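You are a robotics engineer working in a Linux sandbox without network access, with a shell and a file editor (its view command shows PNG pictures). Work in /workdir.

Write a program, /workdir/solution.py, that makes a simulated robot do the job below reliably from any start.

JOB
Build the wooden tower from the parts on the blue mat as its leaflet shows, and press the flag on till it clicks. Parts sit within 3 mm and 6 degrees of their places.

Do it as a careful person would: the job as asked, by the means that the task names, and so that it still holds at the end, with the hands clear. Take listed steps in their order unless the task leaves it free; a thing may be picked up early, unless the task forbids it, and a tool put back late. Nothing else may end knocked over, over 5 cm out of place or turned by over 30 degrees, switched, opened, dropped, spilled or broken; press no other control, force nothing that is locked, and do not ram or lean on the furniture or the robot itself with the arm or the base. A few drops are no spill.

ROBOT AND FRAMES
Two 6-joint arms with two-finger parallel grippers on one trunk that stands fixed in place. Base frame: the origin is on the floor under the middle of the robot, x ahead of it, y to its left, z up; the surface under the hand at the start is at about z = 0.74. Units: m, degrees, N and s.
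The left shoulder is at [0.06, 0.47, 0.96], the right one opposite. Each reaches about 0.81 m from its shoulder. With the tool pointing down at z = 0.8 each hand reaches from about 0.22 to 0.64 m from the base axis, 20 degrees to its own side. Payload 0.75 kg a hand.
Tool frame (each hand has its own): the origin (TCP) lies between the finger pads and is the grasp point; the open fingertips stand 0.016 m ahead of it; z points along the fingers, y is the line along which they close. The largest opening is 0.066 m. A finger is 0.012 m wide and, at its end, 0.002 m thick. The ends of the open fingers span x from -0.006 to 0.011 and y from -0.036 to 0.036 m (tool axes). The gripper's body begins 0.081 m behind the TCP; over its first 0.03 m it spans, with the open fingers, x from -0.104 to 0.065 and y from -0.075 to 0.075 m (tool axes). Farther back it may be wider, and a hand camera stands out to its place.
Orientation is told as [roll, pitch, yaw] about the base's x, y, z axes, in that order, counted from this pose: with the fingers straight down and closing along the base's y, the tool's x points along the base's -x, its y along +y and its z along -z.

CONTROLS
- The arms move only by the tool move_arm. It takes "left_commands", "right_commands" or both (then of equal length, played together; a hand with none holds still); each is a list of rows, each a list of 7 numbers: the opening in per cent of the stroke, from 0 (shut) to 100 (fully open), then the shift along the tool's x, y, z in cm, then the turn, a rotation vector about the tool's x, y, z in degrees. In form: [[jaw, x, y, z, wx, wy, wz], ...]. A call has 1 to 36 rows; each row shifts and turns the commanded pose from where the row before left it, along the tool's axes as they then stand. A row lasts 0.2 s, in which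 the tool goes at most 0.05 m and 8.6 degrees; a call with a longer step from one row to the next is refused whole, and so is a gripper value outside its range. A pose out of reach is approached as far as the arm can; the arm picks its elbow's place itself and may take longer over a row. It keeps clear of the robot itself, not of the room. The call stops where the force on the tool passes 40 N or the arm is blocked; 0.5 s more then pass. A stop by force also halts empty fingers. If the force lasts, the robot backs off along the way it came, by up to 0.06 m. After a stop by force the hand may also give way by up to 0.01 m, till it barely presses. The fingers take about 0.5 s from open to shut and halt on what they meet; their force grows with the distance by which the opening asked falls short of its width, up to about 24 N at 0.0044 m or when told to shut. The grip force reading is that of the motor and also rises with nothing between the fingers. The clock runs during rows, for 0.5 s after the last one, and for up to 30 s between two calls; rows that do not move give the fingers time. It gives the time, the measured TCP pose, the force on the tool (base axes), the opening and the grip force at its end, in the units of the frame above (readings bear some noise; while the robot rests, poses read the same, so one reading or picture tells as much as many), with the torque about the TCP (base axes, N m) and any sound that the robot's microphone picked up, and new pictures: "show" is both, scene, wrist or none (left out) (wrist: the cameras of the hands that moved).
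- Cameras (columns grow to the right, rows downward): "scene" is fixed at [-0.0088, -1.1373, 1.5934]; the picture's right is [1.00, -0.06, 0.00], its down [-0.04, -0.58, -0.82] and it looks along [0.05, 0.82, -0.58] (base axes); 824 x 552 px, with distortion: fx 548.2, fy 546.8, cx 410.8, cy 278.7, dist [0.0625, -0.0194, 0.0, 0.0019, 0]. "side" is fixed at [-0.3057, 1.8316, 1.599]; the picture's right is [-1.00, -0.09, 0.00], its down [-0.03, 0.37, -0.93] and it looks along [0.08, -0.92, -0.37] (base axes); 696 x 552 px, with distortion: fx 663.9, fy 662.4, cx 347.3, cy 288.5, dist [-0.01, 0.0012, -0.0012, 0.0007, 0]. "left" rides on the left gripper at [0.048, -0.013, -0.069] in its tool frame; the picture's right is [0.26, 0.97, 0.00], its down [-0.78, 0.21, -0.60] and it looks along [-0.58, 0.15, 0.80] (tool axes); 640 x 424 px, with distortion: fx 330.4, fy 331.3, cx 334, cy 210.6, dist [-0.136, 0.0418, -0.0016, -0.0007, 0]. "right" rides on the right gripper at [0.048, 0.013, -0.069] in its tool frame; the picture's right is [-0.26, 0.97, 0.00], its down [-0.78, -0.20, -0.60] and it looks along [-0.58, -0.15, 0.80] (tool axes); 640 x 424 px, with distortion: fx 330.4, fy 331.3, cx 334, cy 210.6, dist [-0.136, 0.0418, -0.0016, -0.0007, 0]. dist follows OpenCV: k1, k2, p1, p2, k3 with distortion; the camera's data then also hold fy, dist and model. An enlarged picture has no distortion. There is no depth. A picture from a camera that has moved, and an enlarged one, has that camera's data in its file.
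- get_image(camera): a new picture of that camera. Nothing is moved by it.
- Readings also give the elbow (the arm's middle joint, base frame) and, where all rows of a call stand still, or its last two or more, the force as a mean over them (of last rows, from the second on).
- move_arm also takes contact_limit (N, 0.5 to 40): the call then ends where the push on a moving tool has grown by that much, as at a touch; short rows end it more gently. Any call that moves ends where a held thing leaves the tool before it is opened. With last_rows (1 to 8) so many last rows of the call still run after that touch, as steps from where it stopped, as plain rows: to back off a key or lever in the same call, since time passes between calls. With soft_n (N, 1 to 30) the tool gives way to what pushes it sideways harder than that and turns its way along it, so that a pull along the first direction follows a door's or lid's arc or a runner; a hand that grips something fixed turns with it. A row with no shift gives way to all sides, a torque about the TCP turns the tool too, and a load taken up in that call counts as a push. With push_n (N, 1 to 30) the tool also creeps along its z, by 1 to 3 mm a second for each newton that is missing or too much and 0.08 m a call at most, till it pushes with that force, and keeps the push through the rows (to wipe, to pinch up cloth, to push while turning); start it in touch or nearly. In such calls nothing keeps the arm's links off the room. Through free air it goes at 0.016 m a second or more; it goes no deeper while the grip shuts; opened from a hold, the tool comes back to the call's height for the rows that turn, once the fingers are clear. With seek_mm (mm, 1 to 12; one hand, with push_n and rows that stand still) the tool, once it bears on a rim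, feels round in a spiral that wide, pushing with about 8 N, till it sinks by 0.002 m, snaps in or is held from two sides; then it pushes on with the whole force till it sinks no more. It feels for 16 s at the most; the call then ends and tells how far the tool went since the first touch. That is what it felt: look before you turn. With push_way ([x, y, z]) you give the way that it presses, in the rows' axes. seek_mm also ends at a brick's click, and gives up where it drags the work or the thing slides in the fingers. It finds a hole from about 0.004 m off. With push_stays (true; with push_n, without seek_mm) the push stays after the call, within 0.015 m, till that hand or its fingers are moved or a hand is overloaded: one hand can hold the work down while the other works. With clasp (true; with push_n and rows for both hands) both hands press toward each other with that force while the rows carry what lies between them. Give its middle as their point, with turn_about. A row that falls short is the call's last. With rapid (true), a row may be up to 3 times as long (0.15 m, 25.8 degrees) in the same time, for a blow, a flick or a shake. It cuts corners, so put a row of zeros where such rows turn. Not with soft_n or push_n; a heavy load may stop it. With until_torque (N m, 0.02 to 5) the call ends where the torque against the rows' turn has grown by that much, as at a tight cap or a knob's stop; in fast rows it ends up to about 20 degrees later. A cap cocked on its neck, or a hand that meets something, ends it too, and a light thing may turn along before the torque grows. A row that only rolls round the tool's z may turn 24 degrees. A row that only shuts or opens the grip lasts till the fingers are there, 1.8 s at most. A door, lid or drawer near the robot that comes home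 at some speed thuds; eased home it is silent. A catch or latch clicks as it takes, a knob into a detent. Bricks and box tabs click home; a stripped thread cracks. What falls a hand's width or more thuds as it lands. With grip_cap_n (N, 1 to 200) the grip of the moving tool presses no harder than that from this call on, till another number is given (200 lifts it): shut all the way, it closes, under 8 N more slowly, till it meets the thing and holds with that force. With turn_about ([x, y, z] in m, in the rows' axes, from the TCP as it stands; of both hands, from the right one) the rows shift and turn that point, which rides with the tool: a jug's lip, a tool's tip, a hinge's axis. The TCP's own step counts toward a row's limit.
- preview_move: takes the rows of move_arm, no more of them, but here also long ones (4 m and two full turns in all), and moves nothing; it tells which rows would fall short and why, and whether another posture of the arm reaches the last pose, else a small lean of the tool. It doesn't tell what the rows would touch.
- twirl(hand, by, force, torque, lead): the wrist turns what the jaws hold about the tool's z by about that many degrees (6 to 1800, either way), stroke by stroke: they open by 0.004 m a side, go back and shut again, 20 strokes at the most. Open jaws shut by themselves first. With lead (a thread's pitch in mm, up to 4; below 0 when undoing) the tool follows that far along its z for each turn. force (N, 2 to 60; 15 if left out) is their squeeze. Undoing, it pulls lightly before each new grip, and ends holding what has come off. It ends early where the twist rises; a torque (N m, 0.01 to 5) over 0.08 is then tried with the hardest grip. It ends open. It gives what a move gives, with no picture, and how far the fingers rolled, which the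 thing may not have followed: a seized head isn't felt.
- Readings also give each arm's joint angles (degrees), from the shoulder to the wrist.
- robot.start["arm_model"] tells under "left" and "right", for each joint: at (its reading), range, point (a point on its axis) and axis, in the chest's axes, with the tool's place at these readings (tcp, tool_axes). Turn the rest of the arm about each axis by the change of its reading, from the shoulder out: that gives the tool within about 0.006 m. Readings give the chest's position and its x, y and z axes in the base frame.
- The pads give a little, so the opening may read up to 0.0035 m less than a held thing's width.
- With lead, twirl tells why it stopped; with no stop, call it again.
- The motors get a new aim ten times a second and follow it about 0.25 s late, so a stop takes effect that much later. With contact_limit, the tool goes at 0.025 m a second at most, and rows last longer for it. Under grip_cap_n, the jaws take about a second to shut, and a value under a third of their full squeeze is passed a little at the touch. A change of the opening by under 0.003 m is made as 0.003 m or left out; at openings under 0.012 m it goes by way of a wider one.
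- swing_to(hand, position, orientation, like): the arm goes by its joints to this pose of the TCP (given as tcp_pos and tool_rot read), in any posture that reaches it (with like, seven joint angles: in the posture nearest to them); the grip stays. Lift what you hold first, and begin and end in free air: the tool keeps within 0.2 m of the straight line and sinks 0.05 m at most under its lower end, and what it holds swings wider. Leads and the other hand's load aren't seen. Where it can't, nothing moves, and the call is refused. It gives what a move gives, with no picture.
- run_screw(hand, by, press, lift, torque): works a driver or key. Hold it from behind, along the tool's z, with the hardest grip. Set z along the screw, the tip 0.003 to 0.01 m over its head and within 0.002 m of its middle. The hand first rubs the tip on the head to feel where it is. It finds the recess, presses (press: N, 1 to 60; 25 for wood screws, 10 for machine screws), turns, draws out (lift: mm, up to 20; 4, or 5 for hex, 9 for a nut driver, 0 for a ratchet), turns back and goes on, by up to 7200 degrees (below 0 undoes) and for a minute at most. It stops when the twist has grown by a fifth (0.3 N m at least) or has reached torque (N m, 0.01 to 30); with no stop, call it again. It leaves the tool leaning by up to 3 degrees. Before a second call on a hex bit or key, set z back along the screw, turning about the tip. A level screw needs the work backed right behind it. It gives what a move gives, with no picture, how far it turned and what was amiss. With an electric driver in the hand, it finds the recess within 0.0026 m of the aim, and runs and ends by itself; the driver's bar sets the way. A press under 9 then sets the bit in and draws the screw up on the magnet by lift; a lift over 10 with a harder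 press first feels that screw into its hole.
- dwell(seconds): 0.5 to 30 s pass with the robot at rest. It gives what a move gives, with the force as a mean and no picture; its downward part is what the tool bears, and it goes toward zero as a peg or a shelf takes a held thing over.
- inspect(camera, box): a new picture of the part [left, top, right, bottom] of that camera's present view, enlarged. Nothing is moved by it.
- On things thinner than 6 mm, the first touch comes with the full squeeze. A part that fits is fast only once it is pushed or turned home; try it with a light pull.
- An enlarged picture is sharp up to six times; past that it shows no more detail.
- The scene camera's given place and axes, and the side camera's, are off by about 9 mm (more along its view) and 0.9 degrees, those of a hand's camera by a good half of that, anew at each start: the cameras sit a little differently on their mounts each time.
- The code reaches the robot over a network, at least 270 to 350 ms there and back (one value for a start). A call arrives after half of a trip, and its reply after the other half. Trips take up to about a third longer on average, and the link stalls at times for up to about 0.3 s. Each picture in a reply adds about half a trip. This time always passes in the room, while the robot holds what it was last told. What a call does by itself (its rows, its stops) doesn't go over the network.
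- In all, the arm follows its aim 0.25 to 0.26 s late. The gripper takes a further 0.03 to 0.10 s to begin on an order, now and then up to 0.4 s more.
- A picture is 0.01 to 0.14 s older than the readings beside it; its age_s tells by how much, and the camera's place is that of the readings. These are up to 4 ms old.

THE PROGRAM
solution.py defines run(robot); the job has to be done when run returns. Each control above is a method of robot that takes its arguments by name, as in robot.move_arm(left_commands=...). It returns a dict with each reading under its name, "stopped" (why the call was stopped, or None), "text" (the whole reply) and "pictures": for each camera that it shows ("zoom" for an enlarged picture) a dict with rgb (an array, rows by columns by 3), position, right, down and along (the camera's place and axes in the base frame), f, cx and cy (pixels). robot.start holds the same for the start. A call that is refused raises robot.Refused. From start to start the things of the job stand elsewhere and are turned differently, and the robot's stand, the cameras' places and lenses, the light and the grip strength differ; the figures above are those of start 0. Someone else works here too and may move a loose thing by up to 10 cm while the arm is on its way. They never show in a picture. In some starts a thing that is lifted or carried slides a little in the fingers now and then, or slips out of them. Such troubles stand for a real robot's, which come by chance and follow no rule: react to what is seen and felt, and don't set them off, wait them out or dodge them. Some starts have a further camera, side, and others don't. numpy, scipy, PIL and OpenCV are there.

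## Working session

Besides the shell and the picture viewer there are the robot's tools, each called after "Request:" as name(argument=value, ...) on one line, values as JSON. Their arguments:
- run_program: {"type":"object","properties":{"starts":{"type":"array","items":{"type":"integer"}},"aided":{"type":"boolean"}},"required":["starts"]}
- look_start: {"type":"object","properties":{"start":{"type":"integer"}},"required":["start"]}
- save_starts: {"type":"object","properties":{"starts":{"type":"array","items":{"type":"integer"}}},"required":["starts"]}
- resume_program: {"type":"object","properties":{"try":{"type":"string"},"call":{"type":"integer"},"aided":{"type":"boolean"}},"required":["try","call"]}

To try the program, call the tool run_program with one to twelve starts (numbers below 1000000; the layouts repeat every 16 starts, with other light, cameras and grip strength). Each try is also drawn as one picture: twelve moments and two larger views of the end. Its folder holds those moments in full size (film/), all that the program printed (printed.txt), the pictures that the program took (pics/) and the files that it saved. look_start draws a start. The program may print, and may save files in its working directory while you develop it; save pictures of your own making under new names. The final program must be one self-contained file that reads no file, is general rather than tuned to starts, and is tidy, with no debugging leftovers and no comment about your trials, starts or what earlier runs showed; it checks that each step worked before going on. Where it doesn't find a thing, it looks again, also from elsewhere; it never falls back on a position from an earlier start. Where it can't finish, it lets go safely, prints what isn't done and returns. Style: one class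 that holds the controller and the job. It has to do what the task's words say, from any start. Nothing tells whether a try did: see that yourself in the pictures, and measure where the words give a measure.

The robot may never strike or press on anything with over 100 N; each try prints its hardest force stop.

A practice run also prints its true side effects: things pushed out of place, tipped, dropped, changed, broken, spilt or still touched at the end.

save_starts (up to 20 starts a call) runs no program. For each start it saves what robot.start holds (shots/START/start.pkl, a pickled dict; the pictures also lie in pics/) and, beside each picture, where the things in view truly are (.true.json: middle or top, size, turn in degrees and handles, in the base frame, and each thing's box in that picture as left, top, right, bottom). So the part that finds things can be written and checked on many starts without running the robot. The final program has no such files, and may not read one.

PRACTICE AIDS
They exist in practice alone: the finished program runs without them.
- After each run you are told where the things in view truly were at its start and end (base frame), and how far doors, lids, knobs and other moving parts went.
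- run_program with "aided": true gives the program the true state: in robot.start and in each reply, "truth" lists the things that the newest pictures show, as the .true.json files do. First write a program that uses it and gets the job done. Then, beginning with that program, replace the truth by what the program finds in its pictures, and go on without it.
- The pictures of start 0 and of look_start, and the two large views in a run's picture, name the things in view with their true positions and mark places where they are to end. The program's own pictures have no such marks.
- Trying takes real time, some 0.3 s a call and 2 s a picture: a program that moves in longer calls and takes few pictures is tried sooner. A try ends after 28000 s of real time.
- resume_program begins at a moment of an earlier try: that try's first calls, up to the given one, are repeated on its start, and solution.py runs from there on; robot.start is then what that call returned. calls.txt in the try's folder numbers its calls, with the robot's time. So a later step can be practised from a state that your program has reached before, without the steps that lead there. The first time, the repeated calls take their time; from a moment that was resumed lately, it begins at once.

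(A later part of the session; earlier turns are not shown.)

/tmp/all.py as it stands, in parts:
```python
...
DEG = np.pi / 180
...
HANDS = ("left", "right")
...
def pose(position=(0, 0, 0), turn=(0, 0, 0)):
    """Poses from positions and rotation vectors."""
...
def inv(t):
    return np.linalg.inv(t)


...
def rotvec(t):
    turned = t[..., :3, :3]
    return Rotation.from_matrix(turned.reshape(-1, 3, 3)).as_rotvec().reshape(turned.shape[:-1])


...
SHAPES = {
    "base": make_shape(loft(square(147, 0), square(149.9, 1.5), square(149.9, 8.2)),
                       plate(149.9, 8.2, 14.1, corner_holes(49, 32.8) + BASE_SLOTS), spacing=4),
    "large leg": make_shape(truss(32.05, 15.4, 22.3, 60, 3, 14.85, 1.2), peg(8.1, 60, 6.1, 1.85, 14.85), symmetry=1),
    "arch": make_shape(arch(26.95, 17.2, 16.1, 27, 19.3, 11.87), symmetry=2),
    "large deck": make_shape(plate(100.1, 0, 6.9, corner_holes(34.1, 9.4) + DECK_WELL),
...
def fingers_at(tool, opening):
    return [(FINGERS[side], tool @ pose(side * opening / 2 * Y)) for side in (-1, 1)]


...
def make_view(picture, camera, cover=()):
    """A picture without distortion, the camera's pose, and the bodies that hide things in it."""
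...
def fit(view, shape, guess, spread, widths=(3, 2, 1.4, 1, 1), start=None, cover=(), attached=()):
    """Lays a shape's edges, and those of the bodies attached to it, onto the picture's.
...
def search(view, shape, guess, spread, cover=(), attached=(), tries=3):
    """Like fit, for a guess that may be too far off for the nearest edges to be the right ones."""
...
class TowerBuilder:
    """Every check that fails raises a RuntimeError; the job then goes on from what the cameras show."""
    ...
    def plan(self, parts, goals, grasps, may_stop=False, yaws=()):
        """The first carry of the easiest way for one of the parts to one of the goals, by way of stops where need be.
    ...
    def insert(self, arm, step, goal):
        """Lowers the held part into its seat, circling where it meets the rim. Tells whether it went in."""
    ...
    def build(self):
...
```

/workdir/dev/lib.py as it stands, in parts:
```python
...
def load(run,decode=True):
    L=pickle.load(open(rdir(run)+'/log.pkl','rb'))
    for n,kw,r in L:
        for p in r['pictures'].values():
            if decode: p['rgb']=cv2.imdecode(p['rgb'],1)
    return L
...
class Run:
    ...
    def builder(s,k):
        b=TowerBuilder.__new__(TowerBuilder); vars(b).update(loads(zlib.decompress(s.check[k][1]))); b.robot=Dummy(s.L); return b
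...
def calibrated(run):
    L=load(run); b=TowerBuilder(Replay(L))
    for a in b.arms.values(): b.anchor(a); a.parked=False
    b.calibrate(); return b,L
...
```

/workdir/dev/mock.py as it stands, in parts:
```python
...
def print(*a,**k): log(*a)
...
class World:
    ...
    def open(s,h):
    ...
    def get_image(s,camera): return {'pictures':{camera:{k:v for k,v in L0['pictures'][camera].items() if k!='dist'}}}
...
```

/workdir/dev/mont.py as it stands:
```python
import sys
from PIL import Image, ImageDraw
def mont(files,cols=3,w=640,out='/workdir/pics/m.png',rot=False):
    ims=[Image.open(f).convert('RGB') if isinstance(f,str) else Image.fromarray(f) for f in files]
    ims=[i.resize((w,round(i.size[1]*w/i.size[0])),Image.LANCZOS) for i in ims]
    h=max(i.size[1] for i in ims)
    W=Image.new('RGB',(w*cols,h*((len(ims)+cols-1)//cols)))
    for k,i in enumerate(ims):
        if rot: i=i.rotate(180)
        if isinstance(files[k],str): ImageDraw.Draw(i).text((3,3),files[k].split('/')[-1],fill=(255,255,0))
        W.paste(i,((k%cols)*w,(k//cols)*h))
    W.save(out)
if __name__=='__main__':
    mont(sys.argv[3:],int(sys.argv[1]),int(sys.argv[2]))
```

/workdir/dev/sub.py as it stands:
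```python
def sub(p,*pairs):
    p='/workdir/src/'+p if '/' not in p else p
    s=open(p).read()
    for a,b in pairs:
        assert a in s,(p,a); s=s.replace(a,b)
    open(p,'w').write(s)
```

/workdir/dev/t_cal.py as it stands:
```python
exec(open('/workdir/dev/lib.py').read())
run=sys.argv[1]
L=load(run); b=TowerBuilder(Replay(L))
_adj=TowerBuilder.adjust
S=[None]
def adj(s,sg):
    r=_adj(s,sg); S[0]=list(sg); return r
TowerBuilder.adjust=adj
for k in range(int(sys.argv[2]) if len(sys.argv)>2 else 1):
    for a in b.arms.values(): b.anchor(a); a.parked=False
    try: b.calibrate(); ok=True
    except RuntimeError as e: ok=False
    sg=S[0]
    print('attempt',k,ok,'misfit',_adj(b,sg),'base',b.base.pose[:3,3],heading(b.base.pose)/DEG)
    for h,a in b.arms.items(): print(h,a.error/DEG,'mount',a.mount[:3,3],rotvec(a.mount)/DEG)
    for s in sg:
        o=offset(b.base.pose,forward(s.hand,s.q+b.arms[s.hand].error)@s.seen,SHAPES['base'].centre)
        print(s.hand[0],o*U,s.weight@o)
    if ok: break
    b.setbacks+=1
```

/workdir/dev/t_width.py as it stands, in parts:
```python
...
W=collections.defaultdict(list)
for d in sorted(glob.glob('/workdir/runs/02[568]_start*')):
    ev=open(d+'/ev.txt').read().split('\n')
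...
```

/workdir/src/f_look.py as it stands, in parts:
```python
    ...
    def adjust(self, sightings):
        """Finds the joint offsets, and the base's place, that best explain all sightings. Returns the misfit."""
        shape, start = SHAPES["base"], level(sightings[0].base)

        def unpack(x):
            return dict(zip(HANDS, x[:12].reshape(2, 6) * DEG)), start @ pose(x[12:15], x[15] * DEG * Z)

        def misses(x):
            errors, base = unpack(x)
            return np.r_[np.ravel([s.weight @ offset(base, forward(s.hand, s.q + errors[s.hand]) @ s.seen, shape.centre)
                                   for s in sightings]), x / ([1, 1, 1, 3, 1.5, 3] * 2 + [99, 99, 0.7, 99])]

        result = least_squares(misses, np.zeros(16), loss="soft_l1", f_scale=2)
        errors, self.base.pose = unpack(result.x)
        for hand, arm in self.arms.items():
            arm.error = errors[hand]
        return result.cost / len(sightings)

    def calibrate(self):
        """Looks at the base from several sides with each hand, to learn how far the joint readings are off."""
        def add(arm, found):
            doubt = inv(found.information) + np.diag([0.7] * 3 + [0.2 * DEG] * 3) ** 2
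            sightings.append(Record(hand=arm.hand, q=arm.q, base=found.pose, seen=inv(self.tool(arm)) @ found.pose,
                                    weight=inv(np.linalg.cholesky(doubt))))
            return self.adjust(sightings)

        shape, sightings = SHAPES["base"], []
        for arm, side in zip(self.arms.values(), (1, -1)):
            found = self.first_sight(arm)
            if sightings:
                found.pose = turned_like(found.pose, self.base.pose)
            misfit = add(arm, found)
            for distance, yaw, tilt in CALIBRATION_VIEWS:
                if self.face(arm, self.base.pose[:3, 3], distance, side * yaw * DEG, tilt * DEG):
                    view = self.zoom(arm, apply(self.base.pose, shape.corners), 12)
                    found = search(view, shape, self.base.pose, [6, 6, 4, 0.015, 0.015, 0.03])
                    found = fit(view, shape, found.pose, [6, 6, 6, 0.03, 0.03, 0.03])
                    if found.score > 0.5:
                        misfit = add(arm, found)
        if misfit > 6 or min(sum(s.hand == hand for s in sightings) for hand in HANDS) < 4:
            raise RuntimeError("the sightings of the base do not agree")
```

```bash
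cd /workdir; cp solution.py keep/solution_v6b.py; sed -n '80,140p' dev/hook.py; cat dev/mk.sh; grep -n "^PAD\|^STAND_OFF" src/*.py; sed -n '/def settle/,/def grip/p' src/e_ctrl.py; sed -n 25,62p src/d_plan.py
```

```text
_advance=TowerBuilder.advance
def state(s):
    d={k:v for k,v in vars(s).items() if k not in('robot','reading')}; return zlib.compress(dumps(d),1)
def advance_(s):
    for a in s.arms.values():
        if hasattr(a,'lens'): a.lens.rgb=None
    CHECK.append((REC[0].n(),state(s))); ev('CHECKPOINT %d built %d missing %s'%(len(CHECK)-1,len(s.built()),[p.name for p in s.missing()] if s.mat is not None else '')); return _advance(s)
TowerBuilder.advance=advance_
RESUME=None
def main(robot): TowerBuilder(robot).work()
def run(robot):
    rec=REC[0]=Recorder(robot)
    if RESUME:
        rec.first,st,pics=pickle.loads(base64.b64decode(RESUME)); rec.start={**robot.start,'pictures':pics}
        def prepare(s): vars(s).update(loads(zlib.decompress(st)))
        TowerBuilder.prepare=prepare
        _note=TowerBuilder.note
        TowerBuilder.note=lambda s,r: _note(s,r) if 'left_tcp_pos' in r else None
    try: main(rec)
    except Exception: ev(traceback.format_exc()); print(traceback.format_exc()[-600:])
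    finally:
        pickle.dump(rec.log,open('log.pkl','wb')); open('dbg.pkl','wb').write(dumps(dict(moves=MOVES,fits=FITS,check=CHECK,first=rec.first))); open('ev.txt','w').write('\n'.join(EV)+'\n')
        print('real %.0f s, %d calls'%(time.time()-rec.t0,len(rec.log)))
#!/bin/bash
# usage: mk.sh (final) | mk.sh dbg | mk.sh dbg extra.py... 
cd /workdir
if [ -z "$1" ]; then cat src/[a-z]_*.py > solution.py; else shift; cat src/[a-z]_*.py dev/hook.py "$@" > solution.py; fi
python3 -c "import ast;ast.parse(open('solution.py').read())" && wc -l solution.py
src/d_plan.py:5:PAD = np.array([3.5, 0, 13])
src/d_plan.py:6:STAND_OFF = 36
    def settle(self, arm, tool, point, tolerance):
        """Strokes to a pose till a point of the tool is there within the tolerances. Returns by how much it is not."""
        beyond = np.zeros(6)
        for k in range(5):
            self.stroke(arm, nudge(tool, beyond, point), 6)
            miss = offset(self.tool(arm), tool, point)
            if (abs(miss) < np.r_[tolerance, [1.2 * DEG] * 3]).all():
                break
            beyond[:3] += 0.5 * (k > 0) * miss[:3].clip(-1.5, 1.5)
        return np.linalg.norm(miss[:3])

    def grip(self, arm, opening):

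FINGER_POINTS = np.concatenate([skin(solid) for shape in FINGERS.values() for solid in shape.solids])
PALM_POINTS = np.concatenate([shell(*box, 16) for box in HAND_BOXES])
HAND_POINTS = np.r_[FINGER_POINTS, PALM_POINTS]
SPREADING = np.outer(np.repeat([-0.5, 0.5, 0], [len(FINGER_POINTS) // 2] * 2 + [len(PALM_POINTS)]), Y)
FOREARM_POINTS = grid(np.arange(-280, 0, 14), (-33, 0, 33), (-33, 0, 33))


def hand_points(opening):
    return HAND_POINTS + np.multiply.outer(opening, SPREADING)


def arm_points(hand, q, carried):
    """Points on the forearm and points that ride with the tool, at the joint angles q."""
    _, wrist, tool = arm_poses(hand, q)
    return np.concatenate([apply(tool, carried), apply(wrist, FOREARM_POINTS)], -2)


def unblocked(shape, tools, square_on, widths, openings):
    """Those of the grasps whose open fingers get past the part itself."""
    openings, blocked = np.minimum(openings, FULL_OPENING), False
    fingers, corners = hand_points(openings)[:, :len(FINGER_POINTS)], shape.points[shape.kind != PRINTED][::3]
    for back in (0, 8, 18):
        blocked |= within(shape, apply(tools, fingers - back * Z), 1).any(1)
        for side, digit in FINGERS.items():
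            at = tools @ pose(np.outer(side * openings / 2, Y) - back * Z)
            blocked |= within(digit, apply(inv(at), corners), 1).any(1)
    free = ~blocked
    return Record(tools=tools[free], square_on=square_on[free], widths=widths[free], openings=openings[free])


def make_grasps(shape, pinches):
    """Tool poses in a part's axes. A pinch is a point, the line along which the fingers close, and the width there."""
    tools, widths = [], []
    about = spin(Y, np.arange(0, 360, 10) * DEG)[:, None] @ POINTING_DOWN @ spin(Z, np.array([0, np.pi])) @ pose(-PAD)
    lowest = apply(about, FINGER_POINTS[FINGER_POINTS[:, 2] > 15])[..., 2].min(-1)
    about = pose(np.multiply.outer((lowest[0, 0] - lowest).clip(0), Z)) @ about
    for point, line, width in pinches:
```

```bash
cd /workdir; cat > /tmp/x77.py <<'E'
_pick=TowerBuilder.pick
class Done(BaseException): pass
def pick_(s,plan):
    try: return _pick(s,plan)
    finally:
        if plan.part.name=='dome': raise Done
TowerBuilder.pick=pick_
def main(robot):
    try: TowerBuilder(robot).build()
    except Done: pass
E
dev/mk.sh dbg /tmp/x77.py
```

```text
1963 solution.py
```

Request:
resume_program(try="027_start77", call=0)

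```text
refused: call: 1 to 784 in that try
```

```bash
cd /workdir; cat >> /tmp/x77.py <<'E'
_run=run
def run(robot):
    pics={h:robot.get_image(camera=h)['pictures'][h] for h in HANDS}
    class R:
        start={**robot.start,'pictures':pics}; Refused=robot.Refused
        def __getattr__(s,n): return getattr(robot,n)
    _run(R())
E
dev/mk.sh dbg /tmp/x77.py; head -3 runs/027_start77/calls.txt
```

```text
1970 solution.py
1 0.9 s swing_to
2 2.0 s swing_to
3 6.5 s move_arm
```

Request:
resume_program(try="027_start77", call=1)

```text
start 77: the program ran to its end; ended at 387 s after 173 calls; force stops 0; side effects: tw dome is still touched; picture: runs/030_start77/film.png
truly, at the start (base frame, m): tower base middle [0.564, -0.006, 0.747], turned -84.0 degrees; large tower leg middle [0.622, 0.144, 0.773], turned -91.0 degrees; large tower leg middle [0.583, 0.249, 0.773], turned -5.0 degrees; large tower leg middle [0.461, 0.147, 0.773], turned -92.0 degrees; large tower leg middle [0.477, 0.234, 0.773], turned 152.0 degrees; tower arch middle [0.386, 0.035, 0.762], turned -94.0 degrees; tower arch middle [0.295, 0.202, 0.762], turned 170.0 degrees; tower arch middle [0.559, -0.119, 0.762], turned 11.0 degrees; tower arch middle [0.313, 0.321, 0.762], turned 166.0 degrees; large tower deck middle [0.589, -0.231, 0.746], turned 8.0 degrees; small tower leg middle [0.302, 0.039, 0.766], turned -131.0 degrees; small tower leg middle [0.347, -0.016, 0.766], turned -167.0 degrees; small tower leg middle [0.374, 0.133, 0.766], turned 156.0 degrees; small tower leg middle [0.28, -0.047, 0.766], turned -124.0 degrees; small tower deck middle [0.455, -0.199, 0.746], turned -110.0 degrees; wide tower shaft middle [0.35, -0.109, 0.765], turned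 -174.0 degrees
truly, at the end (base frame, m): tower base middle [0.564, -0.006, 0.747], turned -84.0 degrees; large tower leg middle [0.622, 0.144, 0.773], turned -91.0 degrees; large tower leg middle [0.583, 0.249, 0.773], turned -5.0 degrees; large tower leg middle [0.461, 0.147, 0.773], turned -92.0 degrees; large tower leg middle [0.477, 0.234, 0.773], turned 152.0 degrees; tower arch middle [0.403, 0.242, 0.762], turned 140.0 degrees; tower arch middle [0.295, 0.202, 0.762], turned 170.0 degrees; tower arch middle [0.559, -0.119, 0.762], turned 11.0 degrees; tower arch middle [0.313, 0.321, 0.762], turned 166.0 degrees; large tower deck middle [0.589, -0.231, 0.746], turned 8.0 degrees; small tower leg middle [0.333, 0.241, 0.766], turned -180.0 degrees; small tower leg middle [0.364, 0.193, 0.766], turned -40.0 degrees; small tower leg middle [0.374, 0.133, 0.766], turned 156.0 degrees; small tower leg middle [0.285, -0.25, 0.766], turned 140.0 degrees; small tower deck middle [0.455, -0.199, 0.746], turned -110.0 degrees; wide tower shaft middle [0.35, -0.109, 0.765], turned -174.0 degrees
real 394 s, 172 calls
```

```bash
cd /workdir; dev/mk.sh; tail -22 runs/030_start77/ev.txt | cut -c1-200; cat > /tmp/t.py <<'E'
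exec(open('/workdir/dev/lib.py').read())
R=Run('30')
for k in range(max(0,len(R.check)-7),len(R.check)):
    b=R.builder(k); p=[p for p in b.parts if p.name=='dome'][0]
    if p.pose is not None: print(k,p.pose[:3,3],rotvec(p.pose)/DEG)
for h,a in b.arms.items(): print(h,a.error/DEG,a.mount[:3,3])
for k,f in enumerate(R.fits):
    if f.shape is SHAPES['dome']: print(k,f.i,f.ctx,f.kind,f.guess[:3,3],f.r.pose[:3,3],rotvec(f.r.pose)/DEG,'%.2f'%f.r.score)
E
python3 /tmp/t.py
```

```text
1851 solution.py
153 341s  set_down right [ 280. -100.  740.] y140.0
154 348s     mv miss [ 0.8 -1.2  0.3 -0.  -0.1 -0.3] F [0.4, 2.5, 3.0] w 22.1
155 348s    #76 check_held refit middle shaft sc 0.83 seen 0.96 [ 0.  -1.1 -0.2 -0.1 -0.1  0.1]
156 351s     mv miss [ 1.1  0.8  1.1  0.3 -0.3  0. ] F [0.9, -0.6, 3.5] w 22.1
157 353s     mv miss [-0.1 -1.6  1.7 -0.3 -0.   0.1] F [-2.6, -4.8, 7.5] w 22.1
157 353s   release right
159 357s      mv miss [-0.  -0.4 -0.4 -0.2  0.1 -0. ] F [0.7, 0.3, -5.8] w 33.3
160 357s     #77 check search middle shaft sc 0.81 seen 1.00 [ 0.3  0.1 -0.3  0.4 -0.1  0.1]
160 357s CHECKPOINT 6 built 0 missing []
160 357s move_away dome 
160 357s  pick left dome at [449.  20.] tilt 10
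160 357s   anchor left
161 364s    -> 
162 370s     mv miss [-0.3  0.6 -0.3  0.1 -0.   0.1] F [6.7, 1.5, 2.2] w 33.3
163 376s     mv miss [-0.9 -0.9  0.6  0.2  0.  -0.1] F [-8.0, 8.5, 2.8] w 28.9
164 376s    #78 check search dome sc 0.82 seen 1.00 [-0.5 -3.6  0.5  0.2 -0.  -0.3]
165 378s     mv miss [ 0.4  0.8  0.3  0.  -0.1 -0.2] F [-10.6, 13.0, 1.0] w 28.9
166 378s    #79 check search dome sc 0.82 seen 1.00 [ 0.6 -0.6  0.6  0.  -0.1 -0.4]
167 380s     mv miss [ 0.3  1.2 -0.5  0.3  0.  -0.2] F [-10.0, 12.9, 2.9] w 28.9
168 382s     mv miss [ 0.4  1.6 -0.1  0.3  0.  -0.1] F [-9.1, 12.1, 2.2] w 28.9
169 384s     mv miss [ 0.1  1.4 -0.1  0.4  0.1 -0.2] F [-6.5, 7.7, 0.3] w 28.9
170 385s     mv miss [ 0.9  0.8  0.4  0.3  0.1 -0.2] F [-11.1, 13.1, 2.9] w 28.9
1 [448.23  21.32 737.86] [ 0.25 -0.15 -0.55]
2 [448.23  21.32 737.86] [ 0.25 -0.15 -0.55]
3 [448.23  21.32 737.86] [ 0.25 -0.15 -0.55]
4 [448.23  21.32 737.86] [ 0.25 -0.15 -0.55]
5 [448.23  21.32 737.86] [ 0.25 -0.15 -0.55]
6 [448.23  21.32 737.86] [ 0.25 -0.15 -0.55]
left [-0.01  0.18 -0.38 -1.06 -1.9  -0.38] [ 34.7   -5.91 -59.81]
right [ 0.07  0.08  0.01 -1.15 -1.04 -0.41] [ 45.71   7.97 -64.52]
15 42 identify search [387.77 135.87 737.96] [387.68 137.06 738.24] [ 0.14 -0.57 30.56] 0.43
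16 42 identify search [376.92 134.33 737.88] [376.2  135.87 738.6 ] [-0.07 -0.12 30.6 ] 0.36
18 42 identify search [388.63 128.71 741.03] [389.35 131.2  739.25] [-0.26 -0.49 60.65] 0.39
19 43 identify search [449.32  17.71 739.35] [448.23  21.32 737.86] [ 0.25 -0.15 -0.55] 0.80
78 164 check search [448.23  21.32 740.  ] [447.73  17.8  740.53] [ 0.17 -0.04 -0.55] 0.82
79 166 check search [447.73  17.8  740.  ] [448.34  17.18 740.59] [ 0.03 -0.09 -0.55] 0.82
```

```bash
cd /workdir; cat > /tmp/t.py <<'E'
exec(open('/workdir/dev/lib.py').read())
for s in range(76,88):
  d='/workdir/runs/027_start%d/pics/'%s
  for h in HANDS:
    fs=sorted(glob.glob(d+'*_%s.png'%h))[:3]
    given=json.load(open(fs[0][:-3]+'json'))
    mount=pose([48,-13 if h=='left' else 13,-69]); sg=1 if h=='left' else -1
    mount[:3,:3]=Rotation.from_matrix(np.c_[[.26*sg,.97,0],[-.78,.205*sg,-.6],[-.58,.15*sg,.8]]).as_matrix()
    view=make_view({**given,'rgb':np.mean([cv2.imread(f)[...,::-1] for f in fs],0,'f4')},mount)
    (far,far_at),(near,near_at)=fingers_at(np.eye(4),66.1); att=[(far,inv(near_at)@far_at)]; spread=[5,3.5,5]+[.4*DEG]*3
    fits=[search(view,near,g,spread,attached=att,tries=6) for g in pose(np.outer([0,-12,12,-24,24],mount[:3,2]))@near_at]
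    o=[]
    for f in (fits[0],max(fits,key=lambda f:f.score)):
        f=fit(view,near,near_at,spread,start=f.pose,attached=att); o.append('%s %.2f'%((near_at@inv(f.pose)@mount)[:3,3],f.score))
    print(s,h[0],*o,'DIFF' if o[0][:-4]!=o[1][:-4] else '')
E
python3 /tmp/t.py; cat > /tmp/t2.py <<'E'
exec(open('/workdir/dev/lib.py').read())
_adj=TowerBuilder.adjust; M=[0]
def adj(s,sg): M[0]=_adj(s,sg); return M[0]
TowerBuilder.adjust=adj
for d in sorted(glob.glob('/workdir/runs/02[68]_start*'))[int(sys.argv[1])::2]:
    try: calibrated(d); print(d[-2:],'%.2f'%M[0],end=' | ',flush=True)
    except Exception as e: print(d[-2:],repr(e)[:40],end=' | ',flush=True)
E
(PAR=1 OMP_NUM_THREADS=1 python3 /tmp/t2.py 0 > /tmp/o0 & PAR=1 OMP_NUM_THREADS=1 python3 /tmp/t2.py 1 > /tmp/o1; wait); cat /tmp/o0 /tmp/o1
```

```text
76 l [ 54.17 -15.77 -80.63] 0.84 [ 54.17 -15.77 -80.63] 0.84 
76 r [ 55.51  13.02 -71.25] 0.85 [ 55.51  13.02 -71.25] 0.85 
77 l [ 37.82 -10.53 -73.13] 0.58 [ 34.76  -5.87 -59.96] 0.81 DIFF
77 r [ 45.81   7.94 -64.66] 0.84 [ 45.81   7.94 -64.66] 0.84 
78 l [ 47.77 -13.57 -68.51] 0.83 [ 47.77 -13.57 -68.51] 0.83 
78 r [ 52.69   9.1  -62.46] 0.84 [ 52.69   9.1  -62.46] 0.84 
79 l [ 55.47 -14.15 -76.32] 0.82 [ 55.47 -14.15 -76.32] 0.82 
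79 r [ 48.47   4.98 -66.58] 0.82 [ 48.47   4.98 -66.58] 0.82 
80 l [ 45.89 -15.19 -64.57] 0.84 [ 45.89 -15.19 -64.57] 0.84 
80 r [ 40.42  10.49 -65.91] 0.83 [ 40.42  10.49 -65.91] 0.83 
81 l [ 57.65 -13.64 -76.62] 0.83 [ 57.65 -13.64 -76.62] 0.83 
81 r [ 41.48  14.04 -62.95] 0.83 [ 41.48  14.04 -62.95] 0.83 
82 l [ 40.65 -10.96 -55.07] 0.79 [ 40.65 -10.96 -55.07] 0.79 
82 r [ 51.84  10.39 -74.09] 0.76 [ 51.84  10.39 -74.09] 0.76 
83 l [ 49.46 -12.95 -68.48] 0.84 [ 49.46 -12.95 -68.48] 0.84 
83 r [ 42.81  10.54 -71.55] 0.83 [ 42.81  10.54 -71.55] 0.83 
84 l [ 44.97 -13.72 -72.04] 0.84 [ 44.97 -13.72 -72.04] 0.84 
84 r [ 48.13  12.54 -73.59] 0.84 [ 48.13  12.54 -73.59] 0.84 
85 l [ 41.78 -11.51 -69.76] 0.83 [ 41.78 -11.51 -69.76] 0.83 
85 r [ 43.36  12.39 -62.75] 0.84 [ 43.36  12.39 -62.75] 0.84 
86 l [ 45.39 -10.17 -67.38] 0.80 [ 45.39 -10.17 -67.38] 0.80 
86 r [ 41.84   9.37 -67.64] 0.81 [ 41.84   9.37 -67.64] 0.81 
87 l [ 55.11 -14.39 -80.14] 0.84 [ 55.11 -14.39 -80.14] 0.84 
87 r [ 45.83  11.06 -60.69] 0.85 [ 45.83  11.06 -60.69] 0.85 
64 1.17 | 66 1.60 | 68 1.25 | 70 2.15 | 72 1.11 | 74 1.84 | 88 1.00 | 90 1.38 | 92 2.96 | 94 1.07 | 96 1.75 | 65 0.78 | 67 1.38 | 69 0.91 | 71 1.51 | 73 0.92 | 75 0.81 | 89 5.98 | 91 0.83 | 93 0.45 | 95 0.83 | 97 1.10 | 
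```

```bash
cd /workdir; python3 dev/t_cal.py 28.89 1; python3 dev/t_cal.py 28.92 1; grep -n "CALIBRATION_VIEWS" src/e_ctrl.py; grep -n "hole" runs/028_start89/ev.txt | cut -c1-160
```

```text
attempt 0 True misfit 5.977310071957319 base [533.19   6.23 740.22] 4.697880363191678
left [-0.77 -0.02  0.13  1.51 -0.41 -2.05] mount [ 46.34 -12.83 -68.47] [-30.91 -23.46  71.81]
right [ 1.24  0.5  -0.43 -3.48  0.68  0.69] mount [ 50.95  17.77 -70.06] [-25.65 -33.13 100.94]
l [-0.07 -0.23  3.71  3.41 -5.35  0.59] [ -0.09  -0.32   3.73   5.62 -16.02  -0.83]
l [-0.5   0.69  0.76  0.84 -1.4   0.27] [-0.71  0.97  0.97  3.07 -6.21  0.95]
l [ 0.17  0.24 -0.13 -0.18  0.69 -0.13] [ 0.25  0.35 -0.18 -0.88  3.17 -0.4 ]
l [-0.12 -0.18 -0.38 -0.42  0.32 -0.1 ] [-0.17 -0.25 -0.53 -1.64  1.51 -0.38]
l [ 0.42 -0.14 -0.3  -0.49 -0.12 -0.13] [ 0.58 -0.21 -0.4  -2.22 -0.57 -0.45]
l [-0.23  0.12 -0.65 -0.18  0.37 -0.01] [-0.32  0.18 -0.91 -0.7   1.68  0.01]
r [ 0.36 -0.02  0.4   0.22  0.02  0.04] [ 0.46 -0.08  0.56  0.54 -0.    0.02]
r [ 0.13  0.14 -0.04  0.17  0.08  0.01] [ 0.18  0.2  -0.04  0.67  0.41 -0.03]
r [-0.36 -0.51 -0.22  0.05  0.21  0.14] [-0.51 -0.72 -0.32  0.28  0.98  0.61]
r [ 0.17 -0.24 -0.18  0.11  0.11  0.03] [ 0.23 -0.34 -0.26  0.44  0.5   0.11]
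r [-0.17  0.46  0.62  0.08  0.05  0.01] [-0.24  0.65  0.85  0.34  0.2   0.02]
r [-0.16 -0.2  -0.32  0.1   0.16  0.07] [-0.22 -0.29 -0.46  0.41  0.73  0.32]
attempt 0 True misfit 2.9573075995468976 base [585.98  95.22 740.63] 90.92459137319693
left [ 1.94 -0.66  0.85 -2.26  0.99 -4.42] mount [ 54.6  -15.06 -77.1 ] [-31.55 -23.9   72.22]
right [ 0.18 -0.51  0.1   2.51 -1.72 -0.96] mount [ 46.67  11.68 -76.33] [-25.33 -33.23 100.84]
l [ 0.28 -1.92  1.54  0.1   0.69  0.1 ] [ 0.29 -2.69  1.65  0.39  1.79  0.3 ]
l [-0.49  0.02 -0.11  0.04  0.13  0.05] [-0.7   0.02 -0.19  0.13  0.55  0.23]
l [-0.44  0.54  0.15  0.24  0.11 -0.  ] [-0.63  0.75  0.19  1.11  0.44  0.03]
l [-0.04  0.05 -0.   -0.07  0.07  0.03] [-0.05  0.08 -0.   -0.3   0.32  0.16]
l [ 0.52 -0.17 -0.08  0.04 -0.17  0.09] [ 0.73 -0.25 -0.09  0.17 -0.77  0.43]
l [-0.44  0.22  0.07  0.13  0.22  0.16] [-0.63  0.31  0.08  0.53  0.93  0.75]
r [ 1.89  1.45 -1.59 -0.05 -3.08 -0.53] [ 1.89  1.35  0.15 -1.09 -8.08 -1.19]
r [-0.58 -0.42 -0.22 -0.09 -0.09 -0.09] [-0.81 -0.57 -0.38 -0.39 -0.47 -0.39]
r [-0.05  0.5   0.72 -0.1   0.17 -0.01] [-0.07  0.7   1.03 -0.45  0.76 -0.08]
r [ 0.19  0.21  0.3  -0.15 -0.11 -0.08] [ 0.27  0.3   0.43 -0.64 -0.54 -0.31]
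r [ 0.03 -1.1  -0.79 -0.28 -0.06 -0.01] [ 0.04 -1.57 -1.11 -1.3  -0.26  0.06]
r [ 0.01  0.29  0.08 -0.07  0.09 -0.05] [ 0.01  0.41  0.12 -0.33  0.41 -0.24]
34:CALIBRATION_VIEWS = [(330, -45, 10), (250, -70, 25), (250, 0, 5), (280, 30, 25), (260, -40, -10)]
745:692 1672s find_hole right
746:695 1685s  #503 find_hole search dome sc 0.44 seen 1.00 [-0.  -2.2  1.6  0.1 -1.3  1.3]
747:695 1685s  #504 find_hole fit dome sc 0.24 seen 0.96 [ 0.3 -1.2 -2.2 -0.2 -6.7 -0.2]
748:695 1685s  #505 find_hole fit dome sc 0.24 seen 0.96 [ 0.7  0.3 -2.2 -0.6  1.5 -0.4]
749:695 1685s  #506 find_hole fit dome sc 0.22 seen 0.95 [-1.2 -3.1 -1.4 -1.7 -3.8 -0.9]
750:695 1685s  #507 find_hole fit dome sc 0.18 seen 1.00 [-1.3 -1.9 -1.2 -1.2  0.3  0.5]
751:695 1685s  #508 find_hole fit dome sc 0.23 seen 0.96 [-1.3 -3.6 -1.4 -0.5  1.6 -0.4]
752:695 1685s  #509 find_hole fit dome sc 0.17 seen 1.00 [-0.2 -2.7 -2.   0.3 -5.6  0.5]
753:695 1685s  #510 find_hole fit dome sc 0.23 seen 1.00 [ 0.8 -3.7  0.7  1.2  0.8  0.5]
754:695 1685s  #511 find_hole fit dome sc 0.21 seen 1.00 [ 0.2 -1.8  0.  -0.1 -2.8  0. ]
755:695 1685s  #512 find_hole fit dome sc 0.22 seen 1.00 [-0.3 -1.5 -0.1  0.9 -5.4  0.9]
756:695 1685s  #513 find_hole fit dome sc 0.26 seen 1.00 [ 0.  -0.1 -0.1  0.3 -2.4 -0.1]
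757:695 1685s  #514 find_hole fit dome sc 0.23 seen 1.00 [ 0.7  3.3 -0.1  0.2  1.2 -0.9]
758:695 1685s  #515 find_hole fit dome sc 0.23 seen 1.00 [ 0.6  1.3  0.4  0.5  1.7 -0.2]
759:696 1693s  RAISE RuntimeError("the dome's hole does not show")
786:723 1771s find_hole right
787:727 1787s  #563 find_hole search dome sc 0.67 seen 0.99 [ 0.9  1.6  2.2 -1.9 -2.1  1.3]
788:727 1787s  #564 find_hole fit dome sc 0.84 seen 0.97 [ -0.1   1.6  -0.1   1.7 -17.9  -1.6]
789:727 1787s  #565 find_hole fit dome sc 0.84 seen 0.97 [-0.1  1.7 -0.1  1.7 -3.9 -1.9]
790:727 1787s  #566 find_hole fit dome sc 0.83 seen 0.97 [-0.1  1.6 -0.1  1.7 10.3 -2. ]
791:727 1787s  #567 find_hole fit dome sc 0.84 seen 0.97 [-0.   1.7 -0.   1.6 23.7 -2.2]
792:727 1787s  #568 find_hole fit dome sc 0.58 seen 1.00 [ 0.   5.3  0.   5.4 -0.2 -4.2]
793:727 1787s  #569 find_hole fit dome sc 0.59 seen 1.00 [ 0.   5.4  0.1  5.1 -3.7 -4.3]
794:727 1787s  #570 find_hole fit dome sc 0.56 seen 1.00 [ 0.1  3.8  0.1  3.7 -0.5 -2.5]
795:727 1787s  #571 find_hole fit dome sc 0.64 seen 1.00 [  0.1   3.7   0.1   3.2 -10.   -2.7]
796:727 1787s  #572 find_hole fit dome sc 0.84 seen 0.95 [  0.    0.    0.   -0.4 -12.    0.2]
797:727 1787s  #573 find_hole fit dome sc 0.84 seen 0.95 [ 0.   0.   0.1 -0.2  2.   0.2]
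798:727 1787s  #574 find_hole fit dome sc 0.83 seen 0.95 [ 0.   0.   0.   0.1 16.2  0.1]
799:727 1787s  #575 find_hole fit dome sc 0.62 seen 1.00 [ 0.1  3.8  0.1  3.9  7.  -2.4]
```

```bash
cd /workdir; cat > /tmp/e.py <<'E'
import sys; sys.path.insert(0,'/workdir/dev')
from sub import sub
sub('f_look.py',
('''that best explain all sightings. Returns the misfit."""''','''that best explain the sightings. Returns their misfits."""'''),
('''        return result.cost / len(sightings)
''','''        return np.linalg.norm(result.fun[:-len(result.x)].reshape(-1, 6), axis=1)
'''),
('''            return self.adjust(sightings)

''','''            self.adjust(sightings)

'''),
('''            misfit = add(arm, found)
            for''','''            add(arm, found)
            for'''),
('''                        misfit = add(arm, found)
        if misfit > 6 or min(sum(s.hand == hand for s in sightings) for hand in HANDS) < 4:
            raise RuntimeError("the sightings of the base do not agree")
''','''                        add(arm, found)
        while min(sum(s.hand == hand for s in sightings) for hand in HANDS) >= 4:
            misfits = self.adjust(sightings)
            if misfits.max() < 5:
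                return
            del sightings[misfits.argmax()]
        raise RuntimeError("the sightings of the base do not agree")
'''))
E
python3 /tmp/e.py; cat > /tmp/t2.py <<'E'
exec(open('/workdir/dev/lib.py').read())
_adj=TowerBuilder.adjust; M=[]
def adj(s,sg): m=_adj(s,sg); M.append((m,np.r_[s.arms['left'].error,s.arms['right'].error]/DEG)); return m
TowerBuilder.adjust=adj
for d in sorted(glob.glob('/workdir/runs/02[568]_start*'))[int(sys.argv[1])::2]:
    M.clear()
    try:
        calibrated(d); full=max(M,key=lambda m:len(m[0])); print(d[-2:],len(full[0]),len(M[-1][0]),np.sort(full[0])[-3:].round(1),np.sort(M[-1][0])[-2:].round(1),(M[-1][1]-full[1]).round(1) if len(full[0])!=len(M[-1][0]) else '',flush=True)
    except Exception as e: print(d[-2:],repr(e)[:60],flush=True)
E
(PAR=1 OMP_NUM_THREADS=1 python3 /tmp/t2.py 0 > /tmp/o0 & PAR=1 OMP_NUM_THREADS=1 python3 /tmp/t2.py 1 > /tmp/o1; wait); sort /tmp/o0 /tmp/o1
```

```text
49 12 12 [2.3 2.3 3.1] [2.3 3.1] 
50 12 12 [2.6 2.9 3. ] [2.9 3. ] 
52 12 12 [2.  2.1 2.5] [2.1 2.5] 
54 12 12 [2.  2.9 3.4] [2.9 3.4] 
56 12 12 [1.6 1.7 1.9] [1.7 1.9] 
57 12 12 [2.4 2.4 2.6] [2.4 2.6] 
58 12 12 [2.5 2.7 2.7] [2.7 2.7] 
59 12 12 [1.6 1.6 1.6] [1.6 1.6] 
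60 12 12 [2.4 2.5 2.7] [2.5 2.7] 
61 12 12 [1.4 2.3 2.7] [2.3 2.7] 
62 12 12 [2.1 3.  3.7] [3.  3.7] 
63 12 12 [1.9 2.1 2.1] [2.1 2.1] 
64 12 12 [1.7 1.7 3.6] [1.7 3.6] 
65 12 12 [1.5 1.9 2.7] [1.9 2.7] 
66 12 12 [2.2 2.2 3.2] [2.2 3.2] 
67 12 12 [2.  2.4 2.5] [2.4 2.5] 
68 12 12 [1.7 1.8 2.2] [1.8 2.2] 
69 12 12 [1.4 1.7 2.4] [1.7 2.4] 
70 12 12 [2.1 3.2 3.2] [3.2 3.2] 
71 12 12 [2.5 2.6 3.3] [2.6 3.3] 
72 12 12 [1.6 1.7 2.6] [1.7 2.6] 
73 12 12 [1.4 1.5 1.9] [1.5 1.9] 
74 12 12 [2.1 2.2 2.8] [2.2 2.8] 
75 12 12 [1.4 1.5 1.7] [1.5 1.7] 
88 12 12 [1.7 1.8 2.1] [1.8 2.1] 
89 12 10 [ 3.3  7.2 17.4] [2.  2.6] [-0.1  0.3 -0.4  0.2  0.1  0.3 -0.1  0.1 -0.1 -0.   0.   0.2]
90 12 12 [1.7 1.8 3.2] [1.8 3.2] 
91 12 12 [1.4 1.6 2.5] [1.6 2.5] 
92 12 11 [2.3 3.7 8.6] [2.2 3.6] [ 0.1  0.  -0.   0.  -0.  -0.1 -0.   0.2 -0.2  0.  -0.1 -0.1]
93 12 12 [1.  1.1 1.1] [1.1 1.1] 
94 12 12 [1.9 2.1 2.4] [2.1 2.4] 
95 12 12 [1.7 1.9 1.9] [1.9 1.9] 
96 12 12 [2.6 3.2 3.9] [3.2 3.9] 
97 12 12 [1.7 2.  2.7] [2.  2.7] 
```

```bash
cd /workdir; dev/mk.sh; awk 'length>120' solution.py; python3 -m pyflakes solution.py 2>&1 | head; grep -n "truth\|pickle\|open(" solution.py | head; timeout 500 python3 dev/mock.py 0 2 2>&1 | tail -5; rm -rf keep/src_v7; cp -r src keep/src_v7; cp solution.py keep/solution_v7.py; sed -n '/def calibrate/,/do not agree/p' solution.py
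```

```text
1855 solution.py
python3.13: No module named pyflakes
seed 0 OK picks 23 hits 0 setbacks 1 cpu 49 | 
seed 1 OK picks 25 hits 0 setbacks 1 cpu 53 | 
    def calibrate(self):
        """Looks at the base from several sides with each hand, to learn how far the joint readings are off."""
        def add(arm, found):
            doubt = inv(found.information) + np.diag([0.7] * 3 + [0.2 * DEG] * 3) ** 2
            sightings.append(Record(hand=arm.hand, q=arm.q, base=found.pose, seen=inv(self.tool(arm)) @ found.pose,
                                    weight=inv(np.linalg.cholesky(doubt))))
            self.adjust(sightings)

        shape, sightings = SHAPES["base"], []
        for arm, side in zip(self.arms.values(), (1, -1)):
            found = self.first_sight(arm)
            if sightings:
                found.pose = turned_like(found.pose, self.base.pose)
            add(arm, found)
            for distance, yaw, tilt in CALIBRATION_VIEWS:
                if self.face(arm, self.base.pose[:3, 3], distance, side * yaw * DEG, tilt * DEG):
                    view = self.zoom(arm, apply(self.base.pose, shape.corners), 12)
                    found = search(view, shape, self.base.pose, [6, 6, 4, 0.015, 0.015, 0.03])
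                    found = fit(view, shape, found.pose, [6, 6, 6, 0.03, 0.03, 0.03])
                    if found.score > 0.5:
                        add(arm, found)
        while min(sum(s.hand == hand for s in sightings) for hand in HANDS) >= 4:
            misfits = self.adjust(sightings)
            if misfits.max() < 5:
                return
            del sightings[misfits.argmax()]
        raise RuntimeError("the sightings of the base do not agree")
```

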